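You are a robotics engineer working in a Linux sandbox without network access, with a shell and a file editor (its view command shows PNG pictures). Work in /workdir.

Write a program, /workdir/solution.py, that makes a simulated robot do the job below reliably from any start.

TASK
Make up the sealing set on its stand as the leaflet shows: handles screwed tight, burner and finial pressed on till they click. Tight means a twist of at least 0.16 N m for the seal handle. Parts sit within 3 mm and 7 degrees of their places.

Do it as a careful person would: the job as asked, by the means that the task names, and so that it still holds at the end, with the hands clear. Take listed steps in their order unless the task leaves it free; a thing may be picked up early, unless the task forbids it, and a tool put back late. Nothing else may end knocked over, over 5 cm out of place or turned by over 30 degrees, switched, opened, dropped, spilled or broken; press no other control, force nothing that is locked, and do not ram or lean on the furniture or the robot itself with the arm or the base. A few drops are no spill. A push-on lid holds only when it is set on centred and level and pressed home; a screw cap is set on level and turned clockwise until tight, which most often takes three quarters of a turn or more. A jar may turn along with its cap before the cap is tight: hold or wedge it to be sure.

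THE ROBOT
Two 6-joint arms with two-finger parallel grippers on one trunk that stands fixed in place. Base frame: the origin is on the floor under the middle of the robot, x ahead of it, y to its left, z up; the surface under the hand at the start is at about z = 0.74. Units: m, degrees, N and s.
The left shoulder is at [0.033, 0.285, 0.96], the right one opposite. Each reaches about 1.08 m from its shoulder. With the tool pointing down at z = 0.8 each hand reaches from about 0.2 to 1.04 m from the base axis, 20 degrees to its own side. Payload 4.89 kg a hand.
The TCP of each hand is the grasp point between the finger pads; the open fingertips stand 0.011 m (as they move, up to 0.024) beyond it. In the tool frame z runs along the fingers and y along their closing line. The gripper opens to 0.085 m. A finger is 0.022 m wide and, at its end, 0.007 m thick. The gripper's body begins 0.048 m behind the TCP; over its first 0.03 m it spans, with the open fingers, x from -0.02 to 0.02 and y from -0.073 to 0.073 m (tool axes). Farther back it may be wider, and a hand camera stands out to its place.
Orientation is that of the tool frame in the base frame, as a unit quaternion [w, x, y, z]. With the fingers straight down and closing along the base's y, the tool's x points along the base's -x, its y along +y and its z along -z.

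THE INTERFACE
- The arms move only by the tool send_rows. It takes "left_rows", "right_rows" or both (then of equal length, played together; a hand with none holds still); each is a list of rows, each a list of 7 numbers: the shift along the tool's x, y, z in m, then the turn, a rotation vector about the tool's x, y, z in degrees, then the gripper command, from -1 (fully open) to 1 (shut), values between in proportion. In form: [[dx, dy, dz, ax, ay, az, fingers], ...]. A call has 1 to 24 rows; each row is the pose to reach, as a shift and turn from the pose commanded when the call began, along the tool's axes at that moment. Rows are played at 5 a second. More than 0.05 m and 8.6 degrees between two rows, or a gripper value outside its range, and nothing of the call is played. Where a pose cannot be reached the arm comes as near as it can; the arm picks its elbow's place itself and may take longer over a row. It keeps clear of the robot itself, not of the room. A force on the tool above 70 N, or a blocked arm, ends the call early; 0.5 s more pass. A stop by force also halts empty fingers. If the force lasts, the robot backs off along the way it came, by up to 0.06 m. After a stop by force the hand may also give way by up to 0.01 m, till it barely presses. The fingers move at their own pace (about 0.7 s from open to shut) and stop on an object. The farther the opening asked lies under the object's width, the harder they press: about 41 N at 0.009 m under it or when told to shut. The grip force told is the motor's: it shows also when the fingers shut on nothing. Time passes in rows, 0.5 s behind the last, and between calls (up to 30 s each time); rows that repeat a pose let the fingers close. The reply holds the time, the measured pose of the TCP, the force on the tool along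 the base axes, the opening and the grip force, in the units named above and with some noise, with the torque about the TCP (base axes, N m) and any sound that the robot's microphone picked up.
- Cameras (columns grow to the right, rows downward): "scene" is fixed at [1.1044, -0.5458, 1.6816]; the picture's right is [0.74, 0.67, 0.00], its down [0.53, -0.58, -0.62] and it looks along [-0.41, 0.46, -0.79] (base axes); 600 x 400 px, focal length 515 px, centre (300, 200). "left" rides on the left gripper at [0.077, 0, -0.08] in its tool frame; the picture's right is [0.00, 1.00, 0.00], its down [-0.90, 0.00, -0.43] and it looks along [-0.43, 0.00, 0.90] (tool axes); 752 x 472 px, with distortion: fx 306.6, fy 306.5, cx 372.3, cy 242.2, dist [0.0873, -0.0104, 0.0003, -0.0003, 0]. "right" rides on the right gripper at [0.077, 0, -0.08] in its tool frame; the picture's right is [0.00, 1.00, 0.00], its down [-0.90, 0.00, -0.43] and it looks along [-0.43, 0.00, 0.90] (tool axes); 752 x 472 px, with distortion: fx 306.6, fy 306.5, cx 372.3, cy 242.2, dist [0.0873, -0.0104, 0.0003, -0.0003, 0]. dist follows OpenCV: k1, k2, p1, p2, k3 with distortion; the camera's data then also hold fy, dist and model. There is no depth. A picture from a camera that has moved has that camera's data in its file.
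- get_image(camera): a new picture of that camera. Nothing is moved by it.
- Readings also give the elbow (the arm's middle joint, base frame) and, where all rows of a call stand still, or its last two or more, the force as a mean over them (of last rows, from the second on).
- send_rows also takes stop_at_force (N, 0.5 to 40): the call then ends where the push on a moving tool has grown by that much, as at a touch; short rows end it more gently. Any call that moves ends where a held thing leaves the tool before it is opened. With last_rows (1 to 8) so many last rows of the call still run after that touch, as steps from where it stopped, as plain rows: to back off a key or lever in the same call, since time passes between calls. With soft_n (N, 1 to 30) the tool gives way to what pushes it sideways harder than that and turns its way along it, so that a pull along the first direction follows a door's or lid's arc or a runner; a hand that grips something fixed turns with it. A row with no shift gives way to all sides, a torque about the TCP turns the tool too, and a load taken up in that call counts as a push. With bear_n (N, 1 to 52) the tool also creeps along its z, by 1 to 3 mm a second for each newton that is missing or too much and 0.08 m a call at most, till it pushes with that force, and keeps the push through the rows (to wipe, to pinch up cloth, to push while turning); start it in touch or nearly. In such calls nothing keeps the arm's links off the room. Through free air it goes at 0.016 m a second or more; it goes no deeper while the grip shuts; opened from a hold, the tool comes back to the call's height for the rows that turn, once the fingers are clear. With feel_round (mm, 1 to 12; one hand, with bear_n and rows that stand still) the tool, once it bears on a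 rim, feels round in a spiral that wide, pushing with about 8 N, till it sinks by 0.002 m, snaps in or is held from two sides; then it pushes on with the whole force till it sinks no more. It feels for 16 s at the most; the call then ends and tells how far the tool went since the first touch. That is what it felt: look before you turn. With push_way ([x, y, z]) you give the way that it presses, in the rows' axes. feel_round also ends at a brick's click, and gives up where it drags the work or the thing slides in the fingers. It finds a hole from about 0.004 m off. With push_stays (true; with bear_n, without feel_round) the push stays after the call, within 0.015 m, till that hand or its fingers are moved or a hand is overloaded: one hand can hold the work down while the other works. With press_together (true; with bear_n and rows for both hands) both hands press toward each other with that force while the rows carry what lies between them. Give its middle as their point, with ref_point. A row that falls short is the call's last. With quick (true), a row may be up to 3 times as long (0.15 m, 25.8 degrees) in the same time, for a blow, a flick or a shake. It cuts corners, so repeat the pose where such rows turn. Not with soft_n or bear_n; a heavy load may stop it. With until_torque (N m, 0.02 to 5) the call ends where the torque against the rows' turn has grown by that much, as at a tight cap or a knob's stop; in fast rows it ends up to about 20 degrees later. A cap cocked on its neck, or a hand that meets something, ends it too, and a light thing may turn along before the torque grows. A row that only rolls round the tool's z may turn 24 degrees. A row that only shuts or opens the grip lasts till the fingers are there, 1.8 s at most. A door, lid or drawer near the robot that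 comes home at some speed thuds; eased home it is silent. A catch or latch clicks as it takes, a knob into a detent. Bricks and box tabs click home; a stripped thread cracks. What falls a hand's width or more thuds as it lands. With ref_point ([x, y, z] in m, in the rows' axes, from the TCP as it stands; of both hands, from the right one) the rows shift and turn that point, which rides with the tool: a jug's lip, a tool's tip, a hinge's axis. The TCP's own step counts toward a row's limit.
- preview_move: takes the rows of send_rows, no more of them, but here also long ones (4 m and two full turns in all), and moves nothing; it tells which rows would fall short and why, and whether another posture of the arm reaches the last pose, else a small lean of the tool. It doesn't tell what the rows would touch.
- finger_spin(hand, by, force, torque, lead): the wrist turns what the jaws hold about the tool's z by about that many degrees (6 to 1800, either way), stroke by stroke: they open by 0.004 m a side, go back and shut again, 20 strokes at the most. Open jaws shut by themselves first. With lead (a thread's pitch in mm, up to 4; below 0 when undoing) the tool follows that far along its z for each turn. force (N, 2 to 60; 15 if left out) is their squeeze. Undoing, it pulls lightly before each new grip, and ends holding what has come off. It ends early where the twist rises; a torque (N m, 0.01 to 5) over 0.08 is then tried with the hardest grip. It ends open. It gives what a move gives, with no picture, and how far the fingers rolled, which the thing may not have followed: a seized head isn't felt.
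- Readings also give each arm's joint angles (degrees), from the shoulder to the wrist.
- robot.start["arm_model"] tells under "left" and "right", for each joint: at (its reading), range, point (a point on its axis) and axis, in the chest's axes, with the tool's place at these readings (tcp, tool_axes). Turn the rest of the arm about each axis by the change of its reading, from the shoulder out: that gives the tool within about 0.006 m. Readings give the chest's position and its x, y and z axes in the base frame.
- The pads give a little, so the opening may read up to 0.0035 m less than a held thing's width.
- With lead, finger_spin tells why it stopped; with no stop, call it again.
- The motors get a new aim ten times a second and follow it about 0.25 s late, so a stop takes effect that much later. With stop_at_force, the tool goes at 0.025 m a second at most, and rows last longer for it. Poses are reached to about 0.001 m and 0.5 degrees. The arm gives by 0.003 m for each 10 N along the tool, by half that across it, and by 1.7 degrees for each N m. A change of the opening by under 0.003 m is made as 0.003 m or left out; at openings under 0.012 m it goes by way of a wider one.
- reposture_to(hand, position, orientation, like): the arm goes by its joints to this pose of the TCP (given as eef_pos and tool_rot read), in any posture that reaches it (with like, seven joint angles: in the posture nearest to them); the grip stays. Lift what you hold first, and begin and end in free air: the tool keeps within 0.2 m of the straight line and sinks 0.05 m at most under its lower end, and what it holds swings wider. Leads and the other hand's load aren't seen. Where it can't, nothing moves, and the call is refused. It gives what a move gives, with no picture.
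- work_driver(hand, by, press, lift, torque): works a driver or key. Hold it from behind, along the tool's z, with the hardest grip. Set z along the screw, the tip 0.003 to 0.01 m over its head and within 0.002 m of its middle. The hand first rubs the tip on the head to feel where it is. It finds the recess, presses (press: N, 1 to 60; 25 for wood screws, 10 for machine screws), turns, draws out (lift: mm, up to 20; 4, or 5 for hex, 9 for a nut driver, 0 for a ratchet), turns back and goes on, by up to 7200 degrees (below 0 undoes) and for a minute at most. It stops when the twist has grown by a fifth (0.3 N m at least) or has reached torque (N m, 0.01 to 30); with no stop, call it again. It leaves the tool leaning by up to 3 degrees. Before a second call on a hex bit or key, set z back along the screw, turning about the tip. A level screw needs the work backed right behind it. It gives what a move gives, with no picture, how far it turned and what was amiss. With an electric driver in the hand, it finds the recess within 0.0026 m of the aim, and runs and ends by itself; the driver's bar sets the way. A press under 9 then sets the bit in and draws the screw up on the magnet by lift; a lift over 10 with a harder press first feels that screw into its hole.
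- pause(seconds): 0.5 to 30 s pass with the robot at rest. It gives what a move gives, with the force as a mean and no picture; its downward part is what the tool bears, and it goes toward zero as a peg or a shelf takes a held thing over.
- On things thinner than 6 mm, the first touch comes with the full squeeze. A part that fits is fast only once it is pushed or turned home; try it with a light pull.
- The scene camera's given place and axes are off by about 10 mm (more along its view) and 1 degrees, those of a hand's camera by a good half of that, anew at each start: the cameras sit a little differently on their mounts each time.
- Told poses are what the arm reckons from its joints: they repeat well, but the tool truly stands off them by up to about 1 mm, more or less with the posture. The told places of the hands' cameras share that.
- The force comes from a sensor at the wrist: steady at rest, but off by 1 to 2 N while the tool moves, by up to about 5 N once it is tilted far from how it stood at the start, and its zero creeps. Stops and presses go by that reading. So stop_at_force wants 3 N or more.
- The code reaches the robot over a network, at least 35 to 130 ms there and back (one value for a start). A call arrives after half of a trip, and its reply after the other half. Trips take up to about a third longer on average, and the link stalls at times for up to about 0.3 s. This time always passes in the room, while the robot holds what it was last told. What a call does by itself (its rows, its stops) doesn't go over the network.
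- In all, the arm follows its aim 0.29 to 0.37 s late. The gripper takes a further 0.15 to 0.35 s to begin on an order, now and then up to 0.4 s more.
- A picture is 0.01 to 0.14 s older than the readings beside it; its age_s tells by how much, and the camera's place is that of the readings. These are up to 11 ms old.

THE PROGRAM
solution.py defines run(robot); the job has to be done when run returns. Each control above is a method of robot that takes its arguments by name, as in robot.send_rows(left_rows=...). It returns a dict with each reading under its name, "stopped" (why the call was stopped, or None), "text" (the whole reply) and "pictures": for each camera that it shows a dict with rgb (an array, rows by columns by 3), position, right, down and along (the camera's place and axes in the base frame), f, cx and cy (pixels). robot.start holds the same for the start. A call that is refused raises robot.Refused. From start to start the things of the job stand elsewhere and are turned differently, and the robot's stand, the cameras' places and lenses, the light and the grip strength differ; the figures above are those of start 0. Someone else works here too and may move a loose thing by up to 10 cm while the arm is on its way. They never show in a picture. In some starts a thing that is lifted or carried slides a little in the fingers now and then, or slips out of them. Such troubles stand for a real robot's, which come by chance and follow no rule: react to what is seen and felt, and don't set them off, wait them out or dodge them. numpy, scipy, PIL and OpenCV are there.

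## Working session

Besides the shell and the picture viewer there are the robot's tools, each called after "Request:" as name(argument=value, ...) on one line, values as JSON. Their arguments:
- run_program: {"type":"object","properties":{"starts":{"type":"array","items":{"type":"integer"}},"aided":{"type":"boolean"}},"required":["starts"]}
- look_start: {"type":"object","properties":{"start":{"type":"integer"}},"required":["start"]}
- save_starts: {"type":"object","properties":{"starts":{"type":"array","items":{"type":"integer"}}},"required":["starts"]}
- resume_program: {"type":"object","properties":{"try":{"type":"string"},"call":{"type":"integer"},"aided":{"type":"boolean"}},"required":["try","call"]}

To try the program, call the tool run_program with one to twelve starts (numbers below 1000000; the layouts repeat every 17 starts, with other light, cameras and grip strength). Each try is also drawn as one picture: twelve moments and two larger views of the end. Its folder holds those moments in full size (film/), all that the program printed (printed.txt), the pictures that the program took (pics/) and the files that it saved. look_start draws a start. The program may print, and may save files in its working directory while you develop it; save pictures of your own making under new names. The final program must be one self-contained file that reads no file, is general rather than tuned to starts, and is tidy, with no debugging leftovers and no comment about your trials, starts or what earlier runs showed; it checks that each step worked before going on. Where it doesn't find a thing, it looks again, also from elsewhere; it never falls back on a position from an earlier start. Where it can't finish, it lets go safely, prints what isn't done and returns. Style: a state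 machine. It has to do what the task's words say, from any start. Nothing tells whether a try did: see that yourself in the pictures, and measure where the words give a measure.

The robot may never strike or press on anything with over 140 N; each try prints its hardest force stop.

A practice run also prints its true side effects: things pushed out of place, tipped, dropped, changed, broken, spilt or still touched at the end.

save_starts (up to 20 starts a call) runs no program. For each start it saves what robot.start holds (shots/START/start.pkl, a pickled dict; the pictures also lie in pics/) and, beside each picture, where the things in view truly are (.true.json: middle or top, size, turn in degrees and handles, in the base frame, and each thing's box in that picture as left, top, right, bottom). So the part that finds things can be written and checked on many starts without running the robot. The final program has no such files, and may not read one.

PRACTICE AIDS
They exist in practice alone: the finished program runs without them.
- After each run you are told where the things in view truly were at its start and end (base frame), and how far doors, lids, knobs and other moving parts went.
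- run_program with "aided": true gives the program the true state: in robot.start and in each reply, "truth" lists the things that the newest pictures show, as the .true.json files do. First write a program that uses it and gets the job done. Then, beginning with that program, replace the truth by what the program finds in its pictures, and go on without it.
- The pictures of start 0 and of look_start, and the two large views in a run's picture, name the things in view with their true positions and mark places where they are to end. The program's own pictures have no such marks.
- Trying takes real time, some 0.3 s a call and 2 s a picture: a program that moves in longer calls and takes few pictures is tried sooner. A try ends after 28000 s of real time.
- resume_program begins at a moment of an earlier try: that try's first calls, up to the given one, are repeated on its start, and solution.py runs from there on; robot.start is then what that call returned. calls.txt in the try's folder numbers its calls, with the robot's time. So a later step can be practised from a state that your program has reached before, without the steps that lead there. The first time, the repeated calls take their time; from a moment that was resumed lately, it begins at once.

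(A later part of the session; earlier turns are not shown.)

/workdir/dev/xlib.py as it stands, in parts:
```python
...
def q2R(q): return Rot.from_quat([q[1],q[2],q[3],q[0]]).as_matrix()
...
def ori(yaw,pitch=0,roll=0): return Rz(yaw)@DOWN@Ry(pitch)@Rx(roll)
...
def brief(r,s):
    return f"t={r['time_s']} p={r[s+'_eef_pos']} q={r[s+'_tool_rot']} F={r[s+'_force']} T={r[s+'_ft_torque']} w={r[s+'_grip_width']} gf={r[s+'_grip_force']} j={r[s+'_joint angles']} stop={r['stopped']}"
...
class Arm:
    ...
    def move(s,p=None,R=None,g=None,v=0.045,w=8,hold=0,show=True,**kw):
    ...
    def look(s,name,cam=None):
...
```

```bash
cd /workdir; ls runs/003_start0 runs/003_start0/*/; head -c 2500 runs/003_start0/printed.txt; cat runs/003_start0/calls.txt | cut -c1-200 | head
```

```text
runs/003_start0:
a0.pkl
a0.png
a1.pkl
a1.png
b0.pkl
b0.png
b1.pkl
b1.png
b2.pkl
b2.png
b3.pkl
b3.png
b4.pkl
b4.png
b5.pkl
b5.png
calls.txt
film
film.png
pics
printed.txt
s.pkl
s.png
solution.py

runs/003_start0/film/:
00_0s.png
01_0s.png
02_7s.png
03_7s.png
04_12s.png
05_12s.png
06_17s.png
07_17s.png
08_19s.png
09_19s.png
10_19s.png
11_19s.png

runs/003_start0/pics/:
000_left.json
000_left.png
000_right.json
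000_right.png
000_scene.json
000_scene.png
006_right.json
006_right.png
008_right.json
008_right.png
011_right.json
011_right.png
013_right.json
013_right.png
015_right.json
015_right.png
017_right.json
017_right.png
020_right.json
020_right.png
022_right.json
022_right.png
023_scene.json
023_scene.png
/workdir/runs/003_start0 True ['Refused', 'start']
left move [0.5  0.45 1.1 ] {} t=2.0 p=[0.4999, 0.4497, 1.1002] q=[0.001, 0.001, 1.0, -0.002] F=[-0.2, -0.3, -0.1] T=[0.06, -0.06, 0.01] w=0.0853 gf=0.1 j=[-21.7, -9.6, 0.0, 105.0, 95.4, 89.7, -21.8] stop=None ["left joints allow a turn about the tool's z of: [150.0, -190.0]"] [] 3.1s
right move [ 0.72 -0.3   1.05] {} t=3.5 p=[0.7195, -0.2998, 1.0503] q=[-0.001, 0.0, 1.0, 0.0] F=[-0.5, 0.2, -0.2] T=[-0.02, -0.06, -0.02] w=0.0853 gf=0.0 j=[-1.2, 23.6, 0.0, 74.8, 98.3, 90.0, -1.2] stop=None ["right joints allow a turn about the tool's z of: [170.0, -170.0]"] [] 2.5s
right move [ 0.72 -0.3   1.05] {} t=6.5 p=[0.7201, -0.3001, 1.0501] q=[0.001, 0.708, -0.706, 0.0] F=[0.0, 0.0, 0.0] T=[0.0, -0.01, -0.02] w=0.0853 gf=0.0 j=[-1.2, 23.6, 0.0, 74.8, 98.3, 90.1, -91.4] stop=None ["right joints allow a turn about the tool's z of: [260.0, -80.0]"] [] 4.4s
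right move [ 0.72 -0.3   1.05] {} t=9.4 p=[0.72, -0.3, 1.0499] q=[0.003, 0.998, -0.068, 0.0] F=[0.0, -0.4, -0.3] T=[0.06, 0.0, 0.0] w=0.0853 gf=0.1 j=[-1.1, 23.6, 0.0, 74.9, 98.5, 90.3, -173.3] stop=None ["right joints allow a turn about the tool's z of: [340.0, 0.0]"] [] 4.7s
taken dict_keys(['stopped', 'text', 'taken', 'pictures']) 1.158686637878418
right move [ 0.66 -0.3   1.  ] {} t=11.1 p=[0.6602, -0.2996, 1.0] q=[-0.014, 0.974, -0.067, -0.215] F=[0.1, -0.8, -0.4] T=[0.13, 0.06, -0.09] w=0.0853 gf=0.0 j=[-2.2, 30.9, 0.0, 68.3, 74.5, 87.7, -174.9] stop=None ["right joints allow a turn about the tool's z of: [350.0, 0.0]"] [] 2.4s
right move [ 0.6  -0.42  0.97] {} t=12.0 p=[0.6499, -0.3187, 0.9951] q=[-0.009, 0.974, -0.073, -0.215] F=[0.0, -0.4, -0.3] T=[0.07, 0.03, -0.05] w=0.0853 gf=0.1 j=[-3.7, 29.3, 0.0, 71.6, 76.1, 88.7, -175.4] stop=None ['right hand out of reach, approached as far as the arm can: row 1 (row 1: joint 6 at its end (1 is at the shoulder); short by 0.013 m and 1.0 degrees)', "right joints allow a turn about the tool's z of: [350.0, 0.0]"] [] 1.4s
right move [ 0.6  -0.3   0.97] {} t=13.5 p=[0.651, -0.1981, 0.9938] q=[-0.009, 0.974, -0.072, -0.215] F=[0.6, -0.8, 0.0] T=[0.15, 0.09, -0.08] w=0.0853 gf=0.0 j=[6.2, 33.1, 0.0, 65.9, 74.7, 84.7, -166.4] stop=None ["right joints allow a turn about the tool's z of: [340.0, 0.0]"] [] 2.3s
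right move [ 0.6  -0.2   0.97] {} t=14.8 p=[0.6524, -0.0983, 0.9923] q=[-0.008, 0.974, -0.072, -0.215] F=[0.4, -0.6, -0.5] T=[0.1, 0.09, -0.06] w=0.0853 gf=0.0 j=[14.0, 38.8, 0.0, 57.0, 72.3, 81.6, -159.3] stop=None ["ri1 2.0 s send_rows
2 3.5 s send_rows
3 6.5 s send_rows
4 9.4 s send_rows
5 9.4 s get_image
6 11.1 s send_rows
7 11.1 s get_image
8 12.0 s send_rows
9 12.1 s get_image
10 13.5 s send_rows
```

View /workdir/runs/003_start0/film.png

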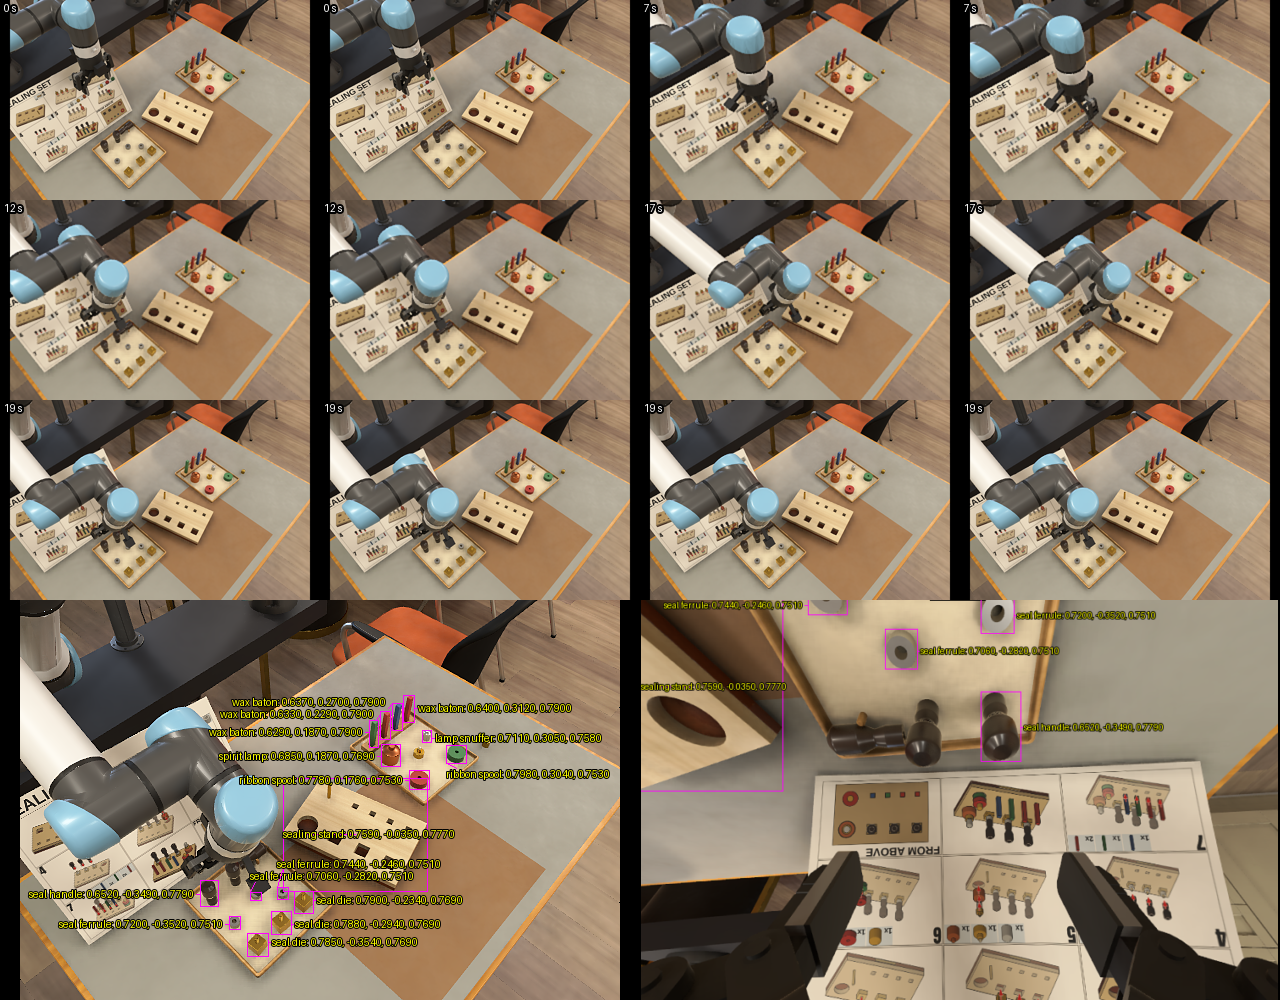

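```bash
cd /workdir; python3 -c "
import cv2,numpy as np
a=[cv2.imread('runs/003_start0/%s.png'%n) for n in ['a0','a1','b3','b5']]
cv2.imwrite('dev/img/t.png',np.vstack([np.hstack(a[:2]),np.hstack(a[2:])]))
"
```

```text
(no output)
```

View /workdir/dev/img/t.png

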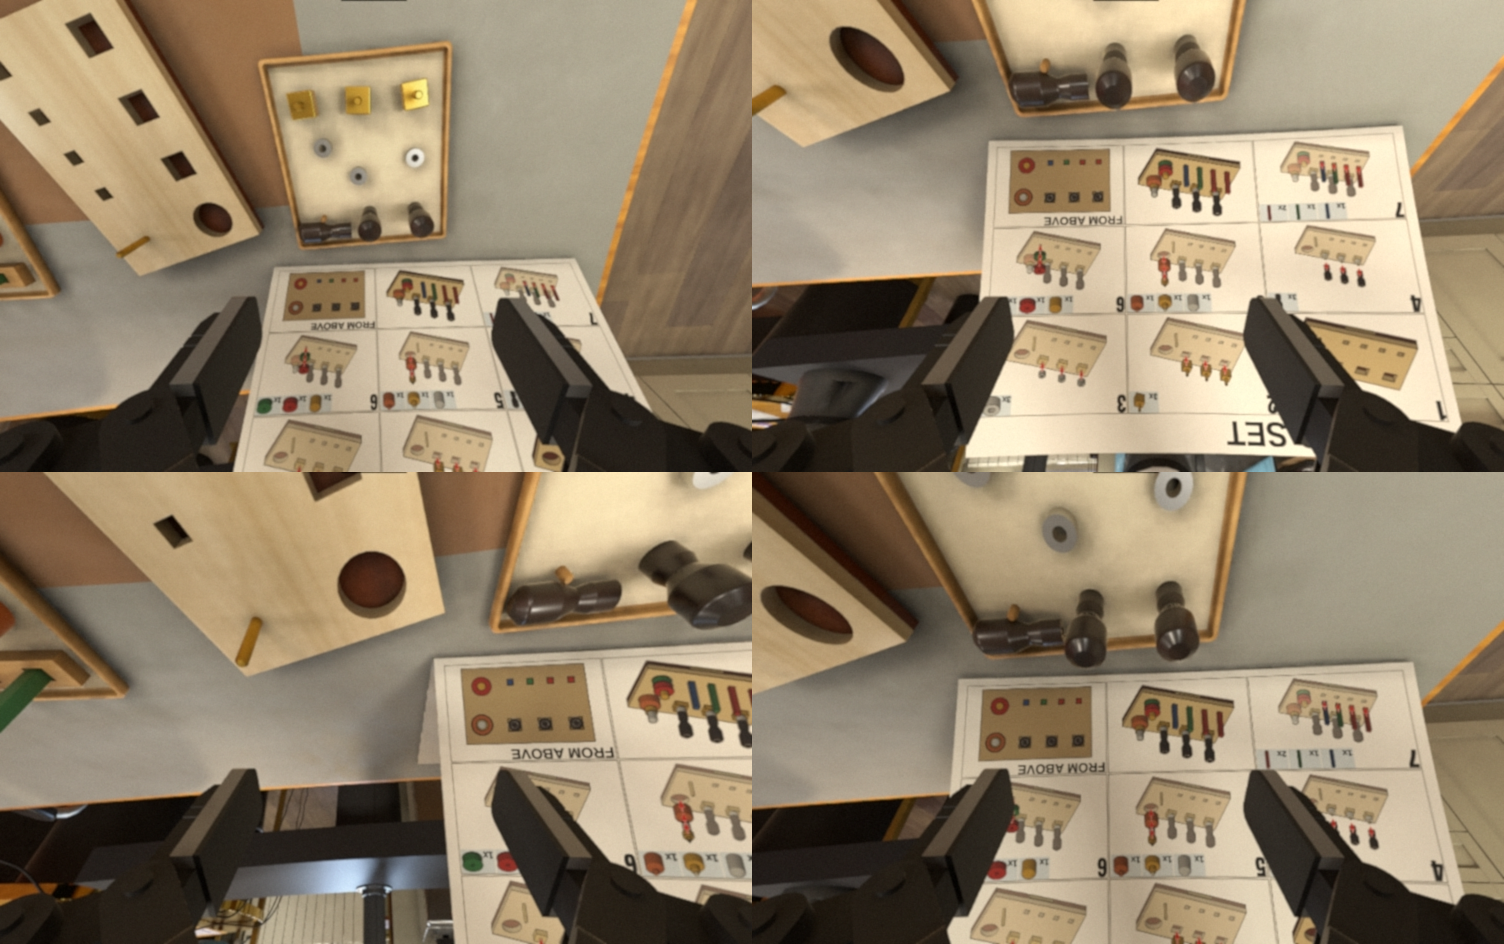

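```bash
cd /workdir; cat > dev/geo.py <<'E'
import numpy as np, cv2, pickle
def load(f):
    d=pickle.load(open(f,'rb')); c=list(d['pictures'])[0]; return d['pictures'][c],d.get('last')
def K(p): return np.array([[p['f'],0,p['cx']],[0,p.get('fy',p['f']),p['cy']],[0,0,1]])
def ray(p,uv):
    n=cv2.undistortPoints(np.array(uv,float).reshape(-1,1,2),K(p),np.array(p.get('dist',np.zeros(5)),float)).reshape(-1,2)
    return n[:,:1]*p['right']+n[:,1:]*p['down']+p['along']
def onz(p,uv,z):
    d=ray(p,uv); return p['position']+d*((z-p['position'][2])/d[:,2])[:,None]
def tri(obs):
    A=np.zeros((3,3));b=np.zeros(3)
    for p,uv in obs:
        d=ray(p,uv)[0];d/=np.linalg.norm(d);M=np.eye(3)-np.outer(d,d);A+=M;b+=M@p['position']
    return np.linalg.solve(A,b)
def proj(p,X):
    X=np.array(X,float).reshape(-1,3)-p['position']
    c=np.c_[X@p['right'],X@p['down'],X@p['along']]
    return cv2.projectPoints(c,np.zeros(3),np.zeros(3),K(p),np.array(p.get('dist',np.zeros(5)),float))[0].reshape(-1,2)
E
python3 - <<'E'
import sys; sys.path.insert(0,'dev')
from geo import *
a0,_=load('runs/003_start0/a0.pkl');a1,_=load('runs/003_start0/a1.pkl');b3,_=load('runs/003_start0/b3.pkl');b5,_=load('runs/003_start0/b5.pkl')
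print(onz(a1,[(989-752,141),(1403-752,125)],0.74))
print(tri([(a1,(989-752,141)),(b3,(434,659-472)),(b5,(958-752,679-472))]))
print(tri([(a1,(1126-752,313)),(a0,(379,411)),(b5,(1110-752,878-472))]))
import os
ims=[]
for s in range(17):
    if not os.path.exists(f'shots/{s}'): continue
    d=pickle.load(open(f'shots/{s}/start.pkl','rb'))
    o=[]
    for c in ('left','right'):
        g=cv2.cvtColor(d['pictures'][c]['rgb'],cv2.COLOR_RGB2GRAY).astype(np.float32)
        e=np.abs(cv2.Sobel(g,-1,1,0));e2=np.abs(cv2.Sobel(cv2.GaussianBlur(g,(0,0),2),-1,1,0))
        o.append((round(float(np.percentile(e,99.5)/np.percentile(e2,99.5)),2),d['pictures'][c]['rgb'][:280].mean((0,1)).round().tolist()))
        ims.append(cv2.resize(d['pictures'][c]['rgb'][:,:,::-1],None,fx=.6,fy=.6,interpolation=cv2.INTER_AREA))
    print(s,o)
for k in (0,1): cv2.imwrite(f'dev/img/h{k}.png',np.vstack([np.hstack(ims[16*k+4*i:16*k+4*i+4]) for i in range(4)]))
E
```

```text
[[ 0.59310598 -0.14266812  0.74      ]
 [ 0.54735949 -0.56621196  0.74      ]]
[ 0.59541488 -0.14483885  0.74417345]
[ 0.4856253  -0.27606632  0.90008925]
0 [(2.29, [152.0, 137.0, 120.0]), (1.68, [159.0, 144.0, 119.0])]
1 [(1.97, [172.0, 147.0, 116.0]), (2.37, [149.0, 131.0, 104.0])]
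2 [(1.93, [167.0, 155.0, 138.0]), (1.83, [187.0, 170.0, 148.0])]
3 [(2.2, [137.0, 121.0, 101.0]), (2.04, [163.0, 148.0, 124.0])]
4 [(1.84, [131.0, 115.0, 92.0]), (2.32, [141.0, 125.0, 96.0])]
5 [(1.84, [203.0, 174.0, 141.0]), (2.19, [172.0, 156.0, 134.0])]
6 [(1.68, [150.0, 137.0, 111.0]), (2.09, [152.0, 135.0, 105.0])]
7 [(2.04, [135.0, 131.0, 115.0]), (2.1, [175.0, 135.0, 98.0])]
8 [(1.79, [128.0, 118.0, 100.0]), (2.12, [181.0, 145.0, 113.0])]
9 [(1.82, [172.0, 153.0, 122.0]), (2.25, [151.0, 135.0, 111.0])]
11 [(2.1, [159.0, 143.0, 123.0]), (1.99, [169.0, 149.0, 125.0])]
12 [(1.93, [187.0, 172.0, 145.0]), (1.88, [156.0, 139.0, 118.0])]
13 [(1.94, [172.0, 149.0, 118.0]), (1.9, [171.0, 153.0, 124.0])]
14 [(2.08, [141.0, 123.0, 101.0]), (1.97, [155.0, 135.0, 110.0])]
15 [(2.01, [135.0, 120.0, 94.0]), (2.2, [189.0, 163.0, 122.0])]
16 [(2.42, [180.0, 160.0, 132.0]), (1.86, [165.0, 148.0, 122.0])]
```

View /workdir/dev/img/h1.png

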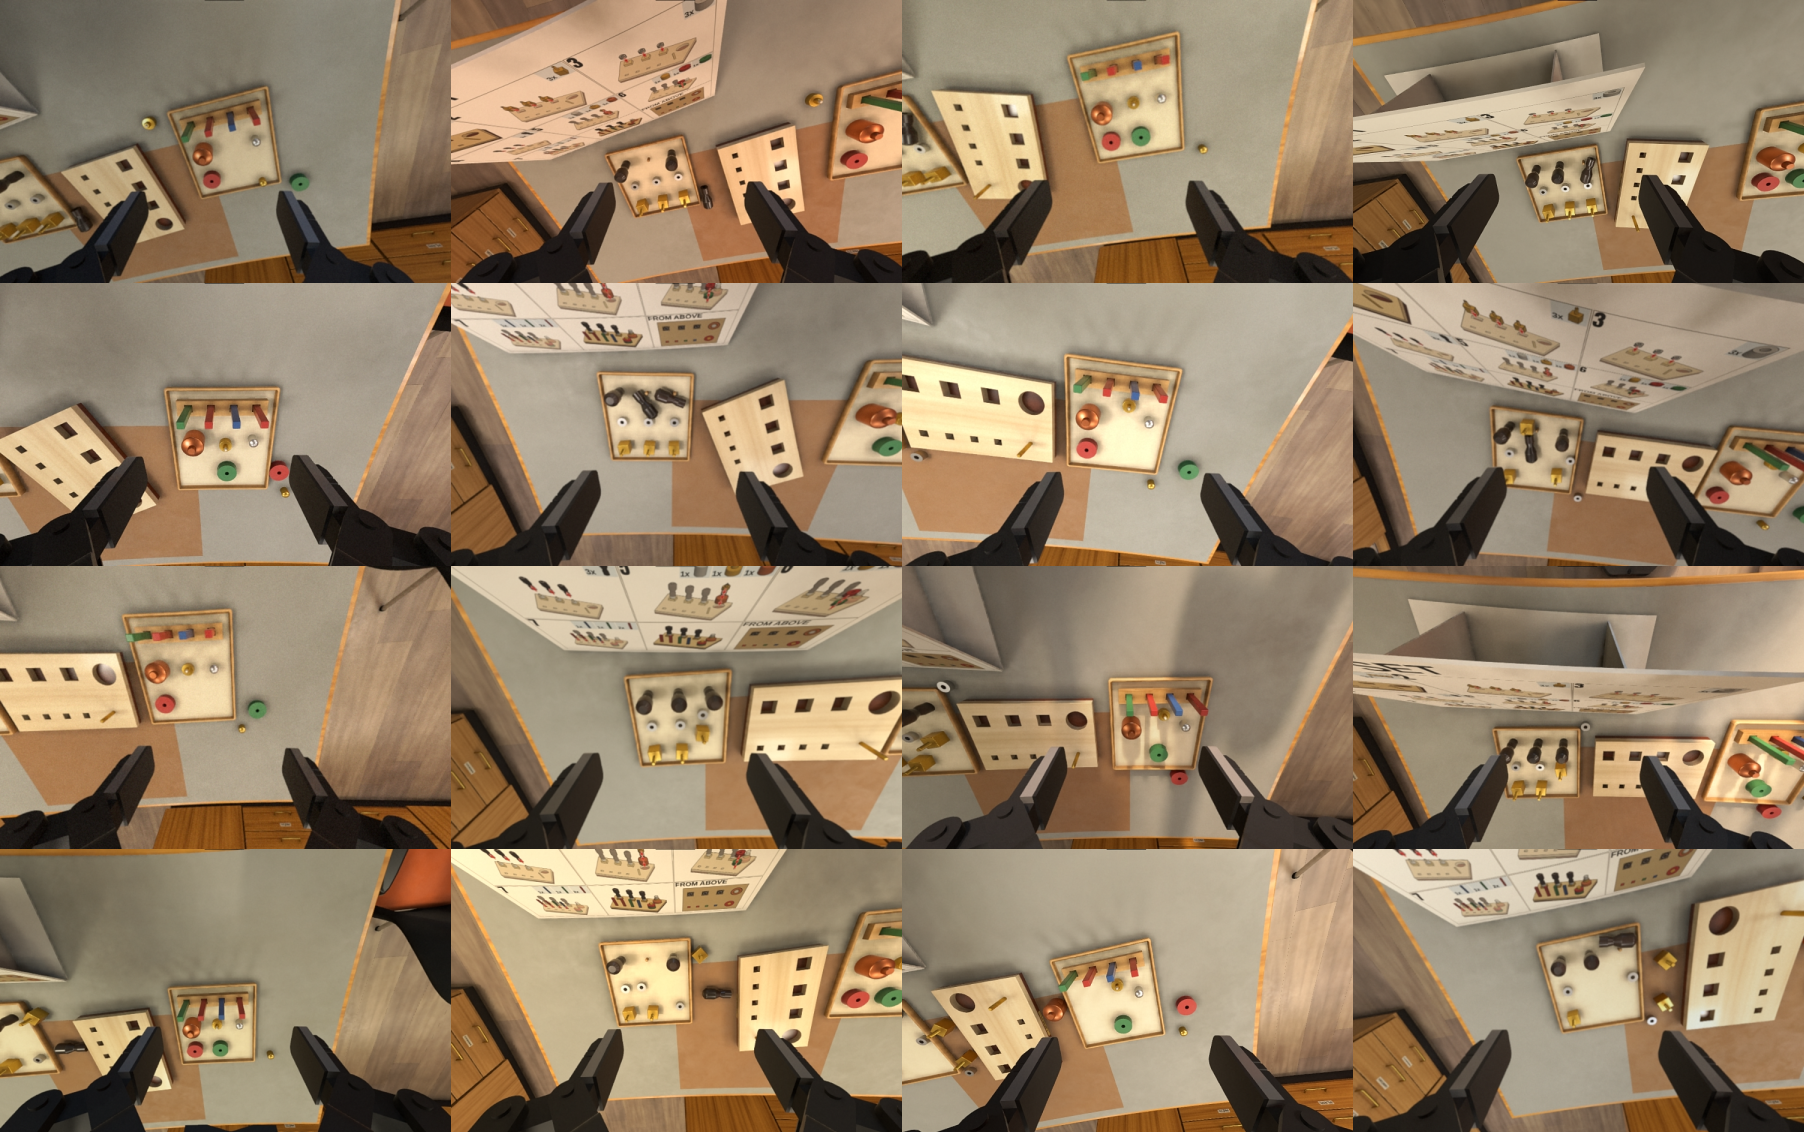

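```bash
cd /workdir; python3 - <<'E'
import sys; sys.path.insert(0,'dev')
from geo import *
d=pickle.load(open('shots/1/start.pkl','rb'))
print(onz(d['pictures']['scene'],[(68.7,310.7),(256.7,210)],0.74))
E
sed -i 's/if s.r\[.stopped.\] or kw.get(.bear_n.) or kw.get(.soft_n.):/if s.r["stopped"] or kw.get("bear_n") or kw.get("soft_n") or "out of reach" in s.r["text"]:/' dev/xlib.py; sed -i 's/and print(extra/and print(extra/; s/not l.startswith((.left_.,.right_.,.chest.,.time_s.))/not l.startswith(("left_","right_","chest","time_s")) and "joints allow" not in l/' dev/xlib.py; grep -n "reach\|startswith" dev/xlib.py
```

```text
[[ 0.51572609 -0.54770471  0.74      ]
 [ 0.51571315 -0.1348054   0.74      ]]
13:    return [l for l in r['text'].split('\n') if not l.startswith(("left_","right_","chest","time_s")) and "joints allow" not in l]
36:            if s.r["stopped"] or kw.get("bear_n") or kw.get("soft_n") or "out of reach" in s.r["text"]:
```

```bash
cd /workdir; cat > dev/e2.py <<'E'
CAM=np.array([0.077,0,-0.08]); ALONG=np.array([-0.43,0,0.903]); CDOWN=np.array([-0.903,0,-0.43])
def aim(A,X,Rm,d,up=0.2):
    v=ALONG-up*CDOWN
    A.move(np.array(X)-Rm@(CAM+v*d),Rm,hold=1,show=False)
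def run(robot):
    R=Arm(robot,'right'); L=Arm(robot,'left')
    L.move([0.5,0.40,1.05])
    R.move([0.66,-0.25,1.05],ori(158))
    for nm,(u,v) in dict(p5=(-0.34,0.135),p6=(-0.205,0.135),p9=(-0.205,0.06),p8=(-0.34,0.06),p2=(-0.34,0.22)).items():
        X=[0.5157-v*0.5,u,0.74+v*0.866]
        aim(R,X,ori(160,-35),0.16); R.look(nm); print(brief(R.r,'right'))
    R.move([0.75,-0.37,0.95],ori(90))
    aim(R,[0.743,-0.368,0.77],ori(90,-15),0.16,0.1); R.look('die')
    aim(R,[0.677,-0.368,0.76],ori(90,-15),0.16,0.1); R.look('fer')
    aim(R,[0.60,-0.30,0.77],ori(150,-15),0.17,0.1); R.look('han')
    R.move([0.75,-0.37,0.95],ori(90))
    L.move([0.68,0.2,0.95],ori(-90))
    aim(L,[0.66,0.17,0.765],ori(-90,-15),0.16,0.1); L.look('lamp')
    aim(L,[0.66,0.17,0.765],ori(-150,-25),0.16,0.1); L.look('lamp2')
    aim(L,[0.76,0.31,0.75],ori(-90,-15),0.15,0.1); L.look('fin')
    aim(L,[0.76,0.31,0.75],ori(-90,20),0.15,0.1); L.look('fin2')
    L.move([0.68,0.2,0.95],ori(0))
E
cat dev/xlib.py dev/e2.py > solution.py
```

```text
(no output)
```

Request:
run_program(starts=[1])

```text
start 1: the program ran to its end; ended at 42 s after 30 calls; force stops 0; side effects: none; picture: runs/004_start1/film.png
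truly, at the start (base frame, m): sealing stand middle [0.677, -0.092, 0.777], turned 0.0 degrees; seal die middle [0.744, -0.428, 0.769], turned 97.0 degrees; seal ferrule middle [0.678, -0.429, 0.751], turned 91.0 degrees; seal die middle [0.743, -0.368, 0.769], turned 86.0 degrees; seal ferrule middle [0.677, -0.369, 0.751], turned 91.0 degrees; seal die middle [0.742, -0.308, 0.769], turned 94.0 degrees; seal ferrule middle [0.676, -0.309, 0.751], turned 91.0 degrees; spirit lamp middle [0.663, 0.102, 0.769], turned 93.0 degrees; lamp snuffer middle [0.642, 0.227, 0.758], turned 91.0 degrees; ribbon spool middle [0.721, 0.176, 0.753], turned 91.0 degrees; ribbon spool middle [0.734, 0.303, 0.748], turned 25.0 degrees; wax baton middle [0.571, 0.227, 0.79], turned 91.0 degrees; wax baton middle [0.573, 0.143, 0.79], turned 91.0 degrees; wax baton middle [0.574, 0.101, 0.79], turned 91.0 degrees; wax baton middle [0.572, 0.185, 0.79], turned 91.0 degrees; seal handle middle [0.61, -0.431, 0.779], turned 91.0 degrees
truly, at the end (base frame, m): sealing stand middle [0.677, -0.092, 0.777], turned 0.0 degrees; seal die middle [0.744, -0.428, 0.769], turned 97.0 degrees; seal ferrule middle [0.678, -0.429, 0.751], turned 91.0 degrees; seal die middle [0.743, -0.368, 0.769], turned 86.0 degrees; seal ferrule middle [0.677, -0.369, 0.751], turned 91.0 degrees; seal die middle [0.742, -0.308, 0.769], turned 94.0 degrees; seal ferrule middle [0.676, -0.309, 0.751], turned 91.0 degrees; spirit lamp middle [0.663, 0.102, 0.769], turned 93.0 degrees; lamp snuffer middle [0.642, 0.227, 0.758], turned 91.0 degrees; ribbon spool middle [0.721, 0.176, 0.753], turned 91.0 degrees; ribbon spool middle [0.734, 0.303, 0.748], turned 25.0 degrees; wax baton middle [0.571, 0.227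, 0.79], turned 91.0 degrees; wax baton middle [0.573, 0.143, 0.79], turned 91.0 degrees; wax baton middle [0.574, 0.101, 0.79], turned 91.0 degrees; wax baton middle [0.572, 0.185, 0.79], turned 91.0 degrees; seal handle middle [0.61, -0.431, 0.779], turned 91.0 degrees
left move [0.5  0.4  1.05] {} t=2.1 p=[0.4992, 0.3999, 1.0502] q=[0.0, 0.001, 1.0, -0.002] F=[0.3, 0.0, 0.1] T=[0.01, 0.06, -0.01] w=0.0851 gf=0.0 j=[-15.2, -8.5, 0.0, 111.5, 103.0, 89.8, -15.3] stop=None [] [] 3.2s
right move [ 0.66 -0.25  1.05] {} t=6.8 p=[0.6598, -0.2495, 1.0496] q=[0.001, 0.981, -0.192, 0.001] F=[0.1, -0.5, -0.5] T=[0.08, -0.01, -0.01] w=0.0851 gf=0.0 j=[3.5, 17.0, 0.0, 84.0, 101.0, 90.2, -154.4] stop=None [] [] 6.6s
taken dict_keys(['stopped', 'text', 'taken', 'pictures']) 1.2062532901763916
t=8.9 p=[0.4615, -0.3453, 0.9424] q=[-0.052, 0.94, -0.164, -0.295] F=[-1.3, 0.4, 1.3] T=[-0.05, -0.26, 0.01] w=0.0851 gf=0.0 j=[-11.6, 11.4, 0.0, 105.7, 82.5, 85.3, -173.2] stop=None
t=10.8 p=[0.4616, -0.2097, 0.9423] q=[-0.051, 0.94, -0.164, -0.296] F=[-1.7, -0.6, 1.4] T=[0.08, -0.35, -0.06] w=0.0851 gf=0.1 j=[3.2, 14.5, 0.0, 102.3, 84.1, 77.2, -160.8] stop=None
t=12.2 p=[0.4989, -0.2096, 0.8769] q=[-0.051, 0.94, -0.164, -0.296] F=[-2.5, 0.0, 1.8] T=[-0.05, -0.45, -0.03] w=0.0851 gf=0.2 j=[3.0, 23.4, 0.0, 100.8, 91.4, 77.3, -161.0] stop=None
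t=14.1 p=[0.4993, -0.3452, 0.8772] q=[-0.051, 0.94, -0.165, -0.295] F=[-1.8, 0.7, 1.3] T=[-0.09, -0.36, 0.03] w=0.0851 gf=0.1 j=[-10.8, 20.8, 0.0, 104.2, 90.5, 84.9, -172.5] stop=None
t=15.9 p=[0.4191, -0.3449, 1.0159] q=[-0.051, 0.94, -0.165, -0.295] F=[-1.6, 0.3, 1.2] T=[-0.03, -0.3, -0.02] w=0.0851 gf=0.1 j=[-12.5, 1.8, 0.0, 105.0, 72.2, 85.9, -174.0] stop=None
right move [ 0.75 -0.37  0.95] {} t=18.7 p=[0.7499, -0.3694, 0.9497] q=[0.001, 0.708, -0.707, -0.002] F=[-0.6, 0.2, -0.7] T=[-0.04, -0.1, -0.01] w=0.0851 gf=0.0 j=[-7.0, 30.0, 0.0, 80.4, 110.1, 89.9, -97.2] stop=None [] [] 4.1s
right move [ 0.75 -0.37  0.95] {} t=26.8 p=[0.7497, -0.3701, 0.9497] q=[-0.001, 0.708, -0.707, -0.001] F=[0.1, 0.2, -0.7] T=[-0.04, -0.02, 0.0] w=0.0851 gf=0.1 j=[-7.1, 29.8, 0.0, 80.7, 110.4, 89.9, -97.1] stop=None [] [] 3.7s
left move [0.68 0.2  0.95] {} t=29.9 p=[0.6799, 0.2001, 0.9495] q=[-0.003, 0.708, 0.706, 0.001] F=[1.0, -0.1, 1.3] T=[0.0, 0.16, 0.0] w=0.0851 gf=0.1 j=[7.9, 25.5, 0.0, 87.2, 112.6, 90.3, -82.2] stop=None [] [] 4.6s
left move [0.68 0.2  0.95] {} t=41.9 p=[0.6797, 0.2007, 0.9501] q=[0.001, -0.003, 1.0, 0.0] F=[0.0, 0.2, 0.4] T=[-0.04, 0.01, 0.02] w=0.0851 gf=0.1 j=[7.8, 25.4, 0.0, 87.5, 112.9, 90.1, 8.1] stop=None [] [] 5.3s
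```

```bash
cd /workdir; python3 -c "
import cv2,numpy as np
a=[cv2.resize(cv2.imread('runs/004_start1/%s.png'%n)[::-1,::-1][160:420,170:590],None,fx=2.1,fy=2.1,interpolation=cv2.INTER_CUBIC) for n in ['p5','p6','p8','p9']]
cv2.imwrite('dev/img/t.png',np.vstack([np.hstack(a[:2]),np.hstack(a[2:])]))
a=[cv2.resize(cv2.imread('runs/004_start1/%s.png'%n)[60:330,200:560],None,fx=1.7,fy=1.7,interpolation=cv2.INTER_CUBIC) for n in ['die','fer','han','lamp','lamp2','fin2']]
cv2.imwrite('dev/img/t2.png',np.vstack([np.hstack(a[:3]),np.hstack(a[3:])]))
"
```

```text
(no output)
```

View /workdir/dev/img/t.png

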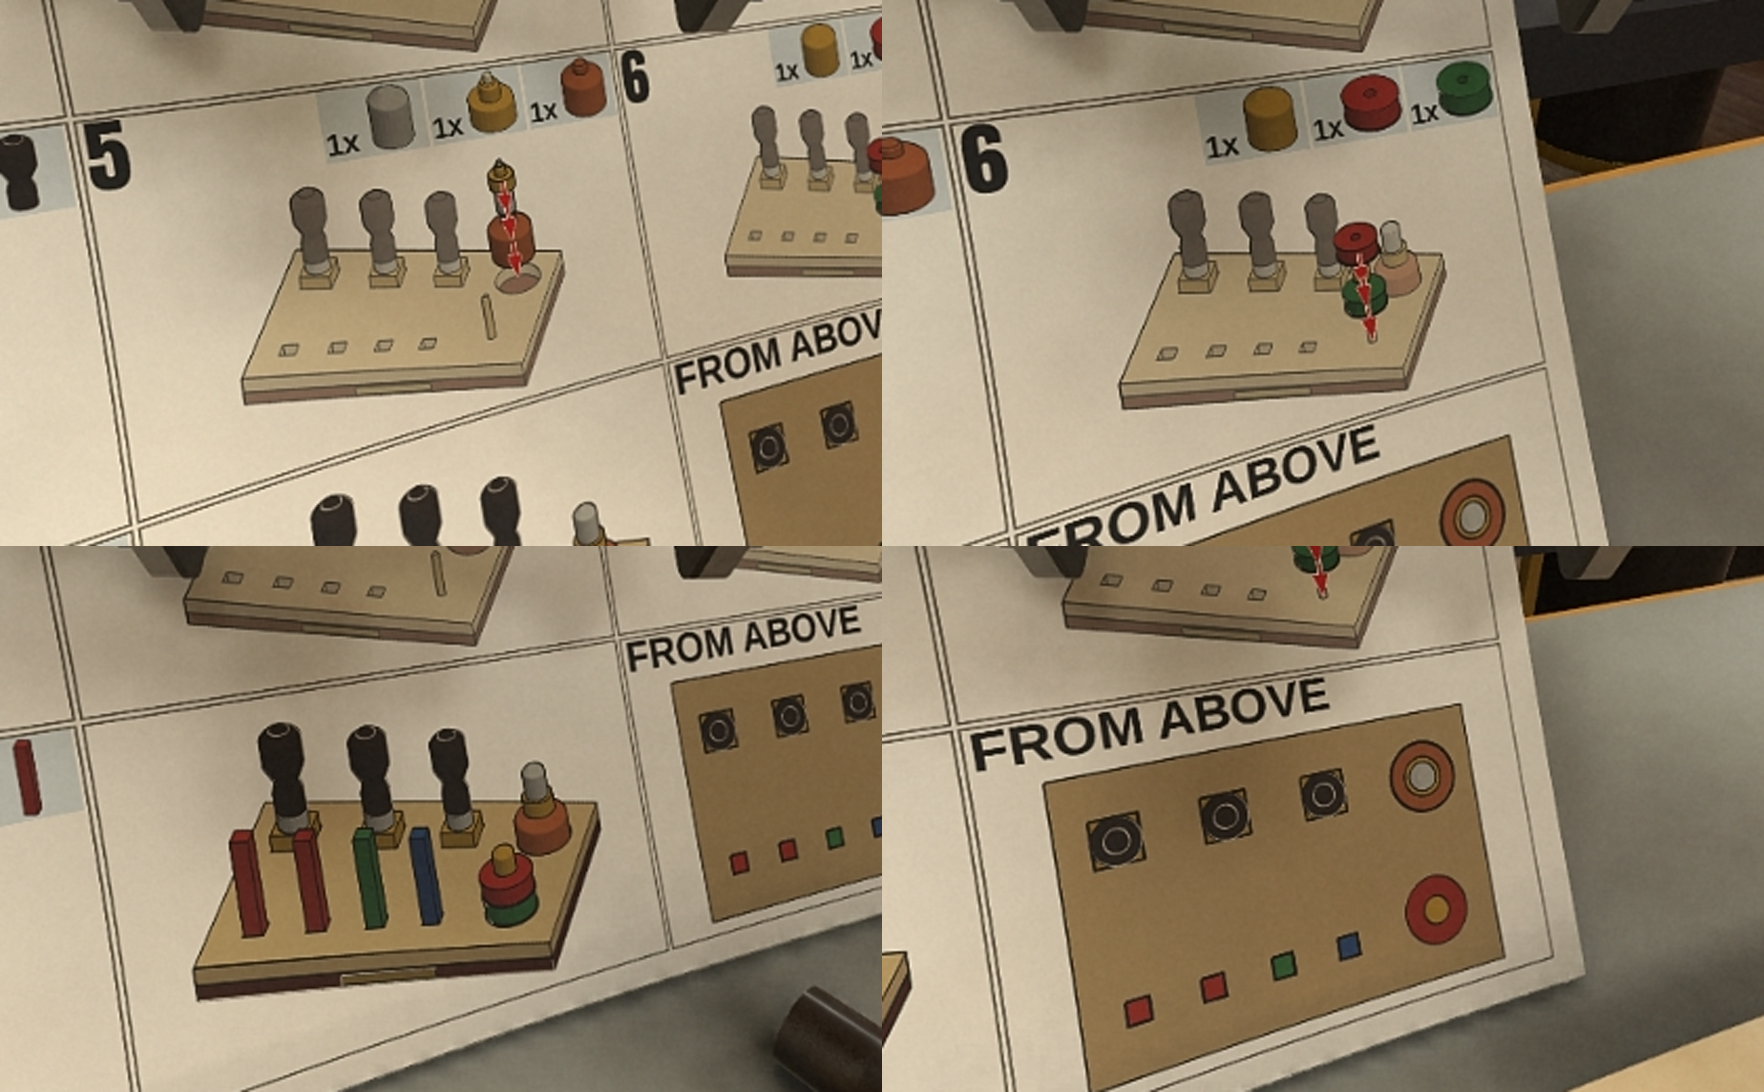

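View /workdir/dev/img/t2.png

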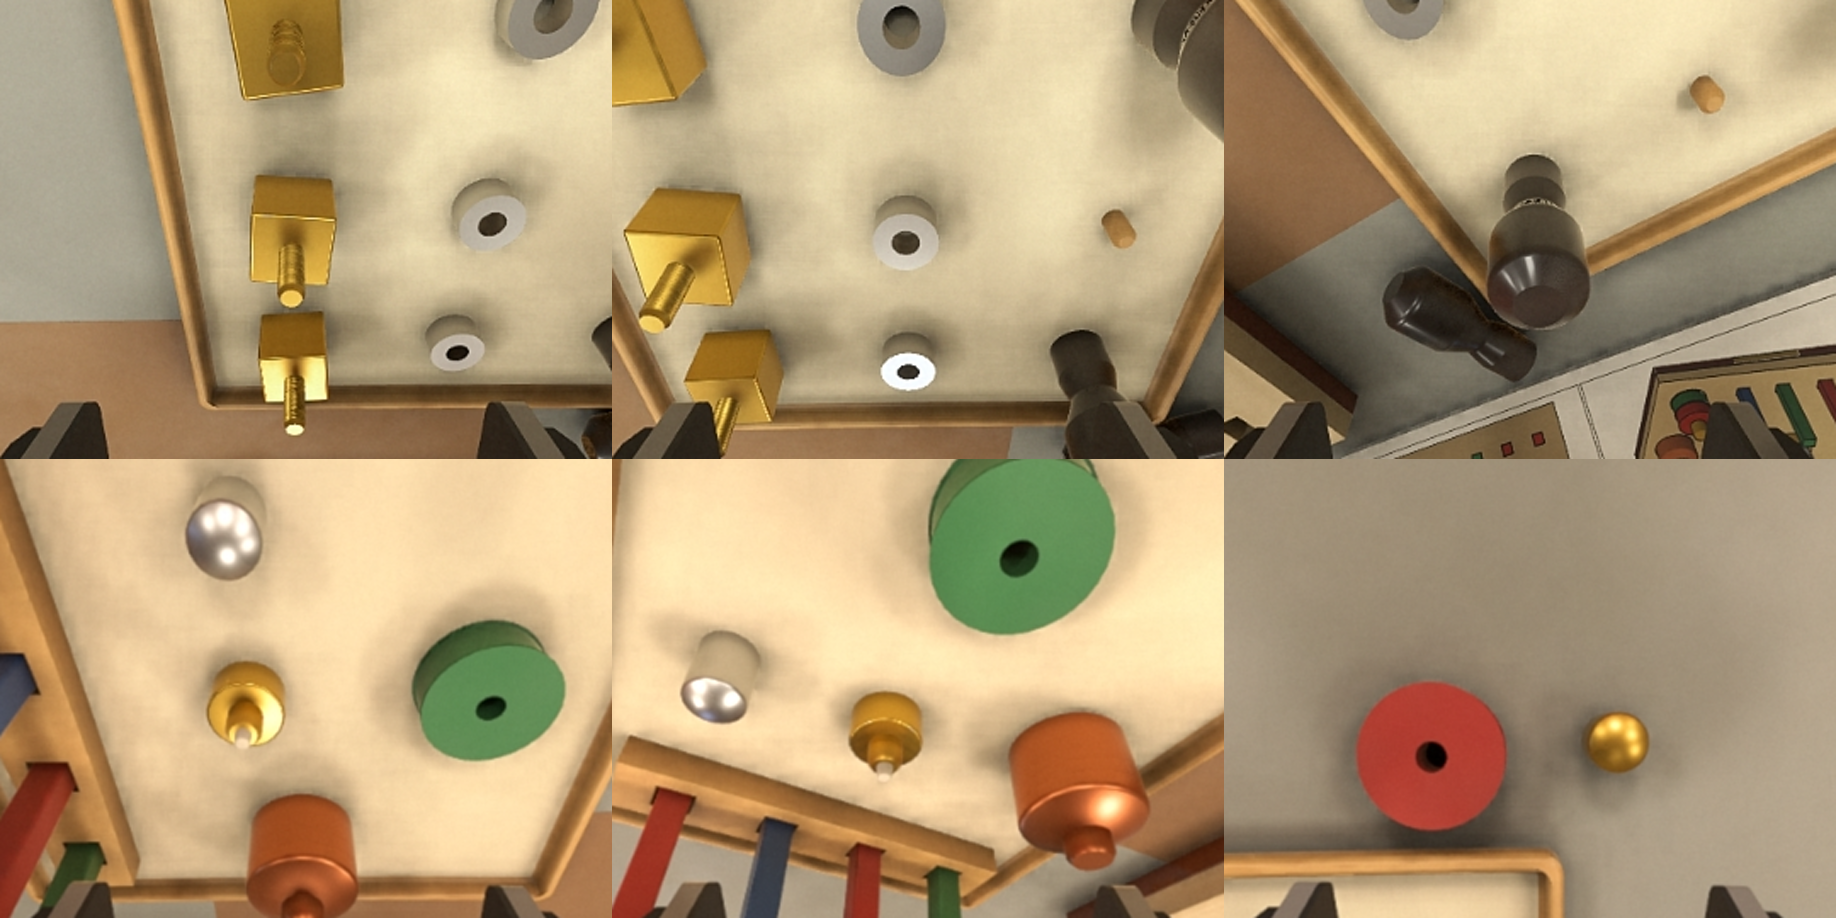

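Request:
save_starts(starts=[17,18,25,26,27,44,1000,1001,123456])

```text
shots/17: start.pkl, pics/000_scene.true.json, pics/000_right.true.json, pics/000_left.true.json
shots/18: start.pkl, pics/000_scene.true.json, pics/000_right.true.json, pics/000_left.true.json
shots/25: start.pkl, pics/000_scene.true.json, pics/000_right.true.json, pics/000_left.true.json
shots/26: start.pkl, pics/000_scene.true.json, pics/000_right.true.json, pics/000_left.true.json
shots/27: start.pkl, pics/000_scene.true.json, pics/000_right.true.json, pics/000_left.true.json
shots/44: start.pkl, pics/000_scene.true.json, pics/000_right.true.json, pics/000_left.true.json
shots/1000: start.pkl, pics/000_scene.true.json, pics/000_right.true.json, pics/000_left.true.json
shots/1001: start.pkl, pics/000_scene.true.json, pics/000_right.true.json, pics/000_left.true.json
shots/123456: start.pkl, pics/000_scene.true.json, pics/000_right.true.json, pics/000_left.true.json
```

```bash
cd /workdir; which gcc g++ cc clang; python3 -c "import torch" 2>&1 | tail -1; pip list 2>/dev/null | head -30; free -g | head -2; df -h /workdir | tail -1
cat > dev/kin.py <<'E'
import numpy as np
def ik(side,p,R):
    m=np.array([1,1 if side=='right' else -1,1.])
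    p=np.array(p)*m; z=R[:,2]*m; x=R[:,0]*m
    W=p-0.242*z-[0.06,-0.42,0.96]
    q1=np.arctan2(W[1],W[0])-np.arcsin(0.134/np.hypot(W[0],W[1]))
    f=np.array([np.cos(q1),np.sin(q1),0]); n=np.array([-f[1],f[0],0])
    a=np.cross(z,n); a/=np.linalg.norm(a)
    V=W-0.1*a; r,h=V@f,V[2]; d=np.hypot(r,h)
    c=(d*d-0.425**2-0.392**2)/(2*0.425*0.392)
    if abs(c)>1: return None
    q3=np.arccos(c); q2=np.arctan2(r,h)-np.arctan2(0.392*np.sin(q3),0.425+0.392*np.cos(q3))
    q4=q2+q3+np.pi/2-np.arctan2(a@f,a[2])
    q5=np.arccos(z@n)
    q6=np.arctan2(np.cross(a,-x)@z,a@-x)
    return np.degrees([q1,q2,q3,q4,q5,q6])
E
python3 - <<'E'
import sys,glob,json,pickle; sys.path.insert(0,'dev')
from geo import *; from kin import *; from xlib import q2R
for f in sorted(glob.glob('runs/004_start1/*.pkl'))[::2]:
    p,l=load(f)
    for s in ('left','right'):
        print(s,ik(s,l[s+'_eef_pos'],q2R(l[s+'_tool_rot'])).round(1),l[s+'_joint angles'])
for s in [0,17,1,18,8,25,9,26,27,44,1000,1001,123456]:
    try:
        T=json.load(open(f'shots/{s}/pics/000_scene.true.json'))['things']; d=pickle.load(open(f'shots/{s}/start.pkl','rb'))
        print(s,s%17,[(t['centre'][:2],t['yaw']) for t in T[:3]],d['left_eef_pos'],d['pictures']['left']['f'])
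    except Exception as e: print(s,e)
E
```

```text
ModuleNotFoundError: No module named 'torch'
               total        used        free      shared  buff/cache   available
Mem:               3           0           3           0           0           3
/dev/vda        252G  1.6G   80G   2% /
left [-15.1  -8.6 111.6 103.   90.  -15.2] [-15.1, -8.5, 0.0, 111.5, 102.9, 90.0, -15.2]
right [ -11.8   35.5   88.9  121.1   75.6 -102.5] [-11.8, 35.5, 0.0, 89.0, 121.2, 75.6, -102.4]
left [ -6.5  40.   86.2 124.3  75.  -96.6] [-6.5, 40.0, 0.0, 86.2, 124.3, 75.0, -96.6]
right [ -7.   29.7  80.9 110.7  90.  -97.1] [-7.0, 29.7, 0.0, 80.8, 110.6, 90.0, -97.1]
left [-15.1  -8.6 111.6 103.   90.  -15.3] [-15.1, -8.5, 0.0, 111.5, 102.9, 90.0, -15.2]
right [  -4.4   24.6  102.6  113.8   83.7 -155.1] [-4.4, 24.6, 0.0, 102.5, 113.7, 83.7, -155.2]
left [   4.9   40.3   78.7   98.    76.1 -147.7] [4.9, 40.3, 0.0, 78.6, 97.9, 76.1, -147.7]
right [ -7.   29.7  80.9 110.7  90.  -97.1] [-7.0, 29.7, 0.0, 80.8, 110.6, 90.0, -97.1]
left [-15.1  -8.6 111.5 103.   90.  -15.2] [-15.1, -8.5, 0.0, 111.5, 102.9, 90.0, -15.1]
right [ -11.6   11.4  105.8   82.6   85.3 -173.3] [-11.6, 11.4, 0.0, 105.7, 82.5, 85.3, -173.2]
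left [-15.1  -8.5 111.5 103.   90.  -15.2] [-15.1, -8.5, 0.0, 111.5, 102.9, 90.0, -15.2]
right [ -10.8   20.8  104.3   90.5   84.9 -172.5] [-10.8, 20.8, 0.0, 104.2, 90.5, 84.9, -172.5]
0 0 [([0.759, -0.035], -167.0), ([0.785, -0.354], 94.0), ([0.72, -0.352], 88.0)] [0.5663, 0.1827, 1.0584] 306.6
17 0 [([0.759, -0.035], -167.0), ([0.785, -0.354], 94.0), ([0.72, -0.352], 88.0)] [0.6982, 0.3457, 1.0556] 306.6
1 1 [([0.677, -0.092], 0.0), ([0.744, -0.428], 97.0), ([0.678, -0.429], 91.0)] [0.5857, 0.1095, 1.0411] 306.6
18 1 [([0.677, -0.092], 0.0), ([0.744, -0.428], 97.0), ([0.678, -0.429], 91.0)] [0.5243, 0.1977, 1.0685] 306.6
8 8 [([0.771, 0.259], 20.0), ([0.858, -0.056], 111.0), ([0.794, -0.073], 105.0)] [0.5261, 0.4749, 1.0425] 306.6
25 8 [([0.771, 0.259], 20.0), ([0.858, -0.056], 111.0), ([0.794, -0.073], 105.0)] [0.4873, 0.5372, 1.0598] 306.6
9 9 [([0.793, 0.134], -2.0), ([0.875, -0.141], 107.0), ([0.81, -0.153], 101.0)] [0.6706, 0.414, 1.061] 306.6
26 9 [([0.793, 0.134], -2.0), ([0.875, -0.141], 107.0), ([0.81, -0.153], 101.0)] [0.5323, 0.3536, 1.0345] 306.6
27 10 [([0.695, -0.08], 83.0), ([0.721, -0.41], 89.0), ([0.655, -0.402], 83.0)] [0.6332, 0.2089, 1.0205] 306.6
44 10 [([0.695, -0.08], 83.0), ([0.721, -0.41], 89.0), ([0.655, -0.402], 83.0)] [0.604, 0.1384, 1.033] 306.6
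1000 14 [([0.746, -0.068], 90.0), ([0.813, -0.393], 96.0), ([0.747, -0.393], 90.0)] [0.5897, 0.2254, 1.0375] 306.6
1001 15 [([0.806, -0.039], 7.0), ([0.83, -0.397], 99.0), ([0.764, -0.401], 93.0)] [0.5308, 0.1805, 0.9941] 306.6
123456 2 [([0.723, -0.044], 73.0), ([0.718, -0.375], 83.0), ([0.654, -0.36], 77.0)] [0.6518, 0.3047, 0.9938] 306.6which: no gcc in (/usr/local/sbin:/usr/local/bin:/usr/sbin:/usr/bin:/sbin:/bin)
which: no g++ in (/usr/local/sbin:/usr/local/bin:/usr/sbin:/usr/bin:/sbin:/bin)
which: no cc in (/usr/local/sbin:/usr/local/bin:/usr/sbin:/usr/bin:/sbin:/bin)
which: no clang in (/usr/local/sbin:/usr/local/bin:/usr/sbin:/usr/bin:/sbin:/bin)
```

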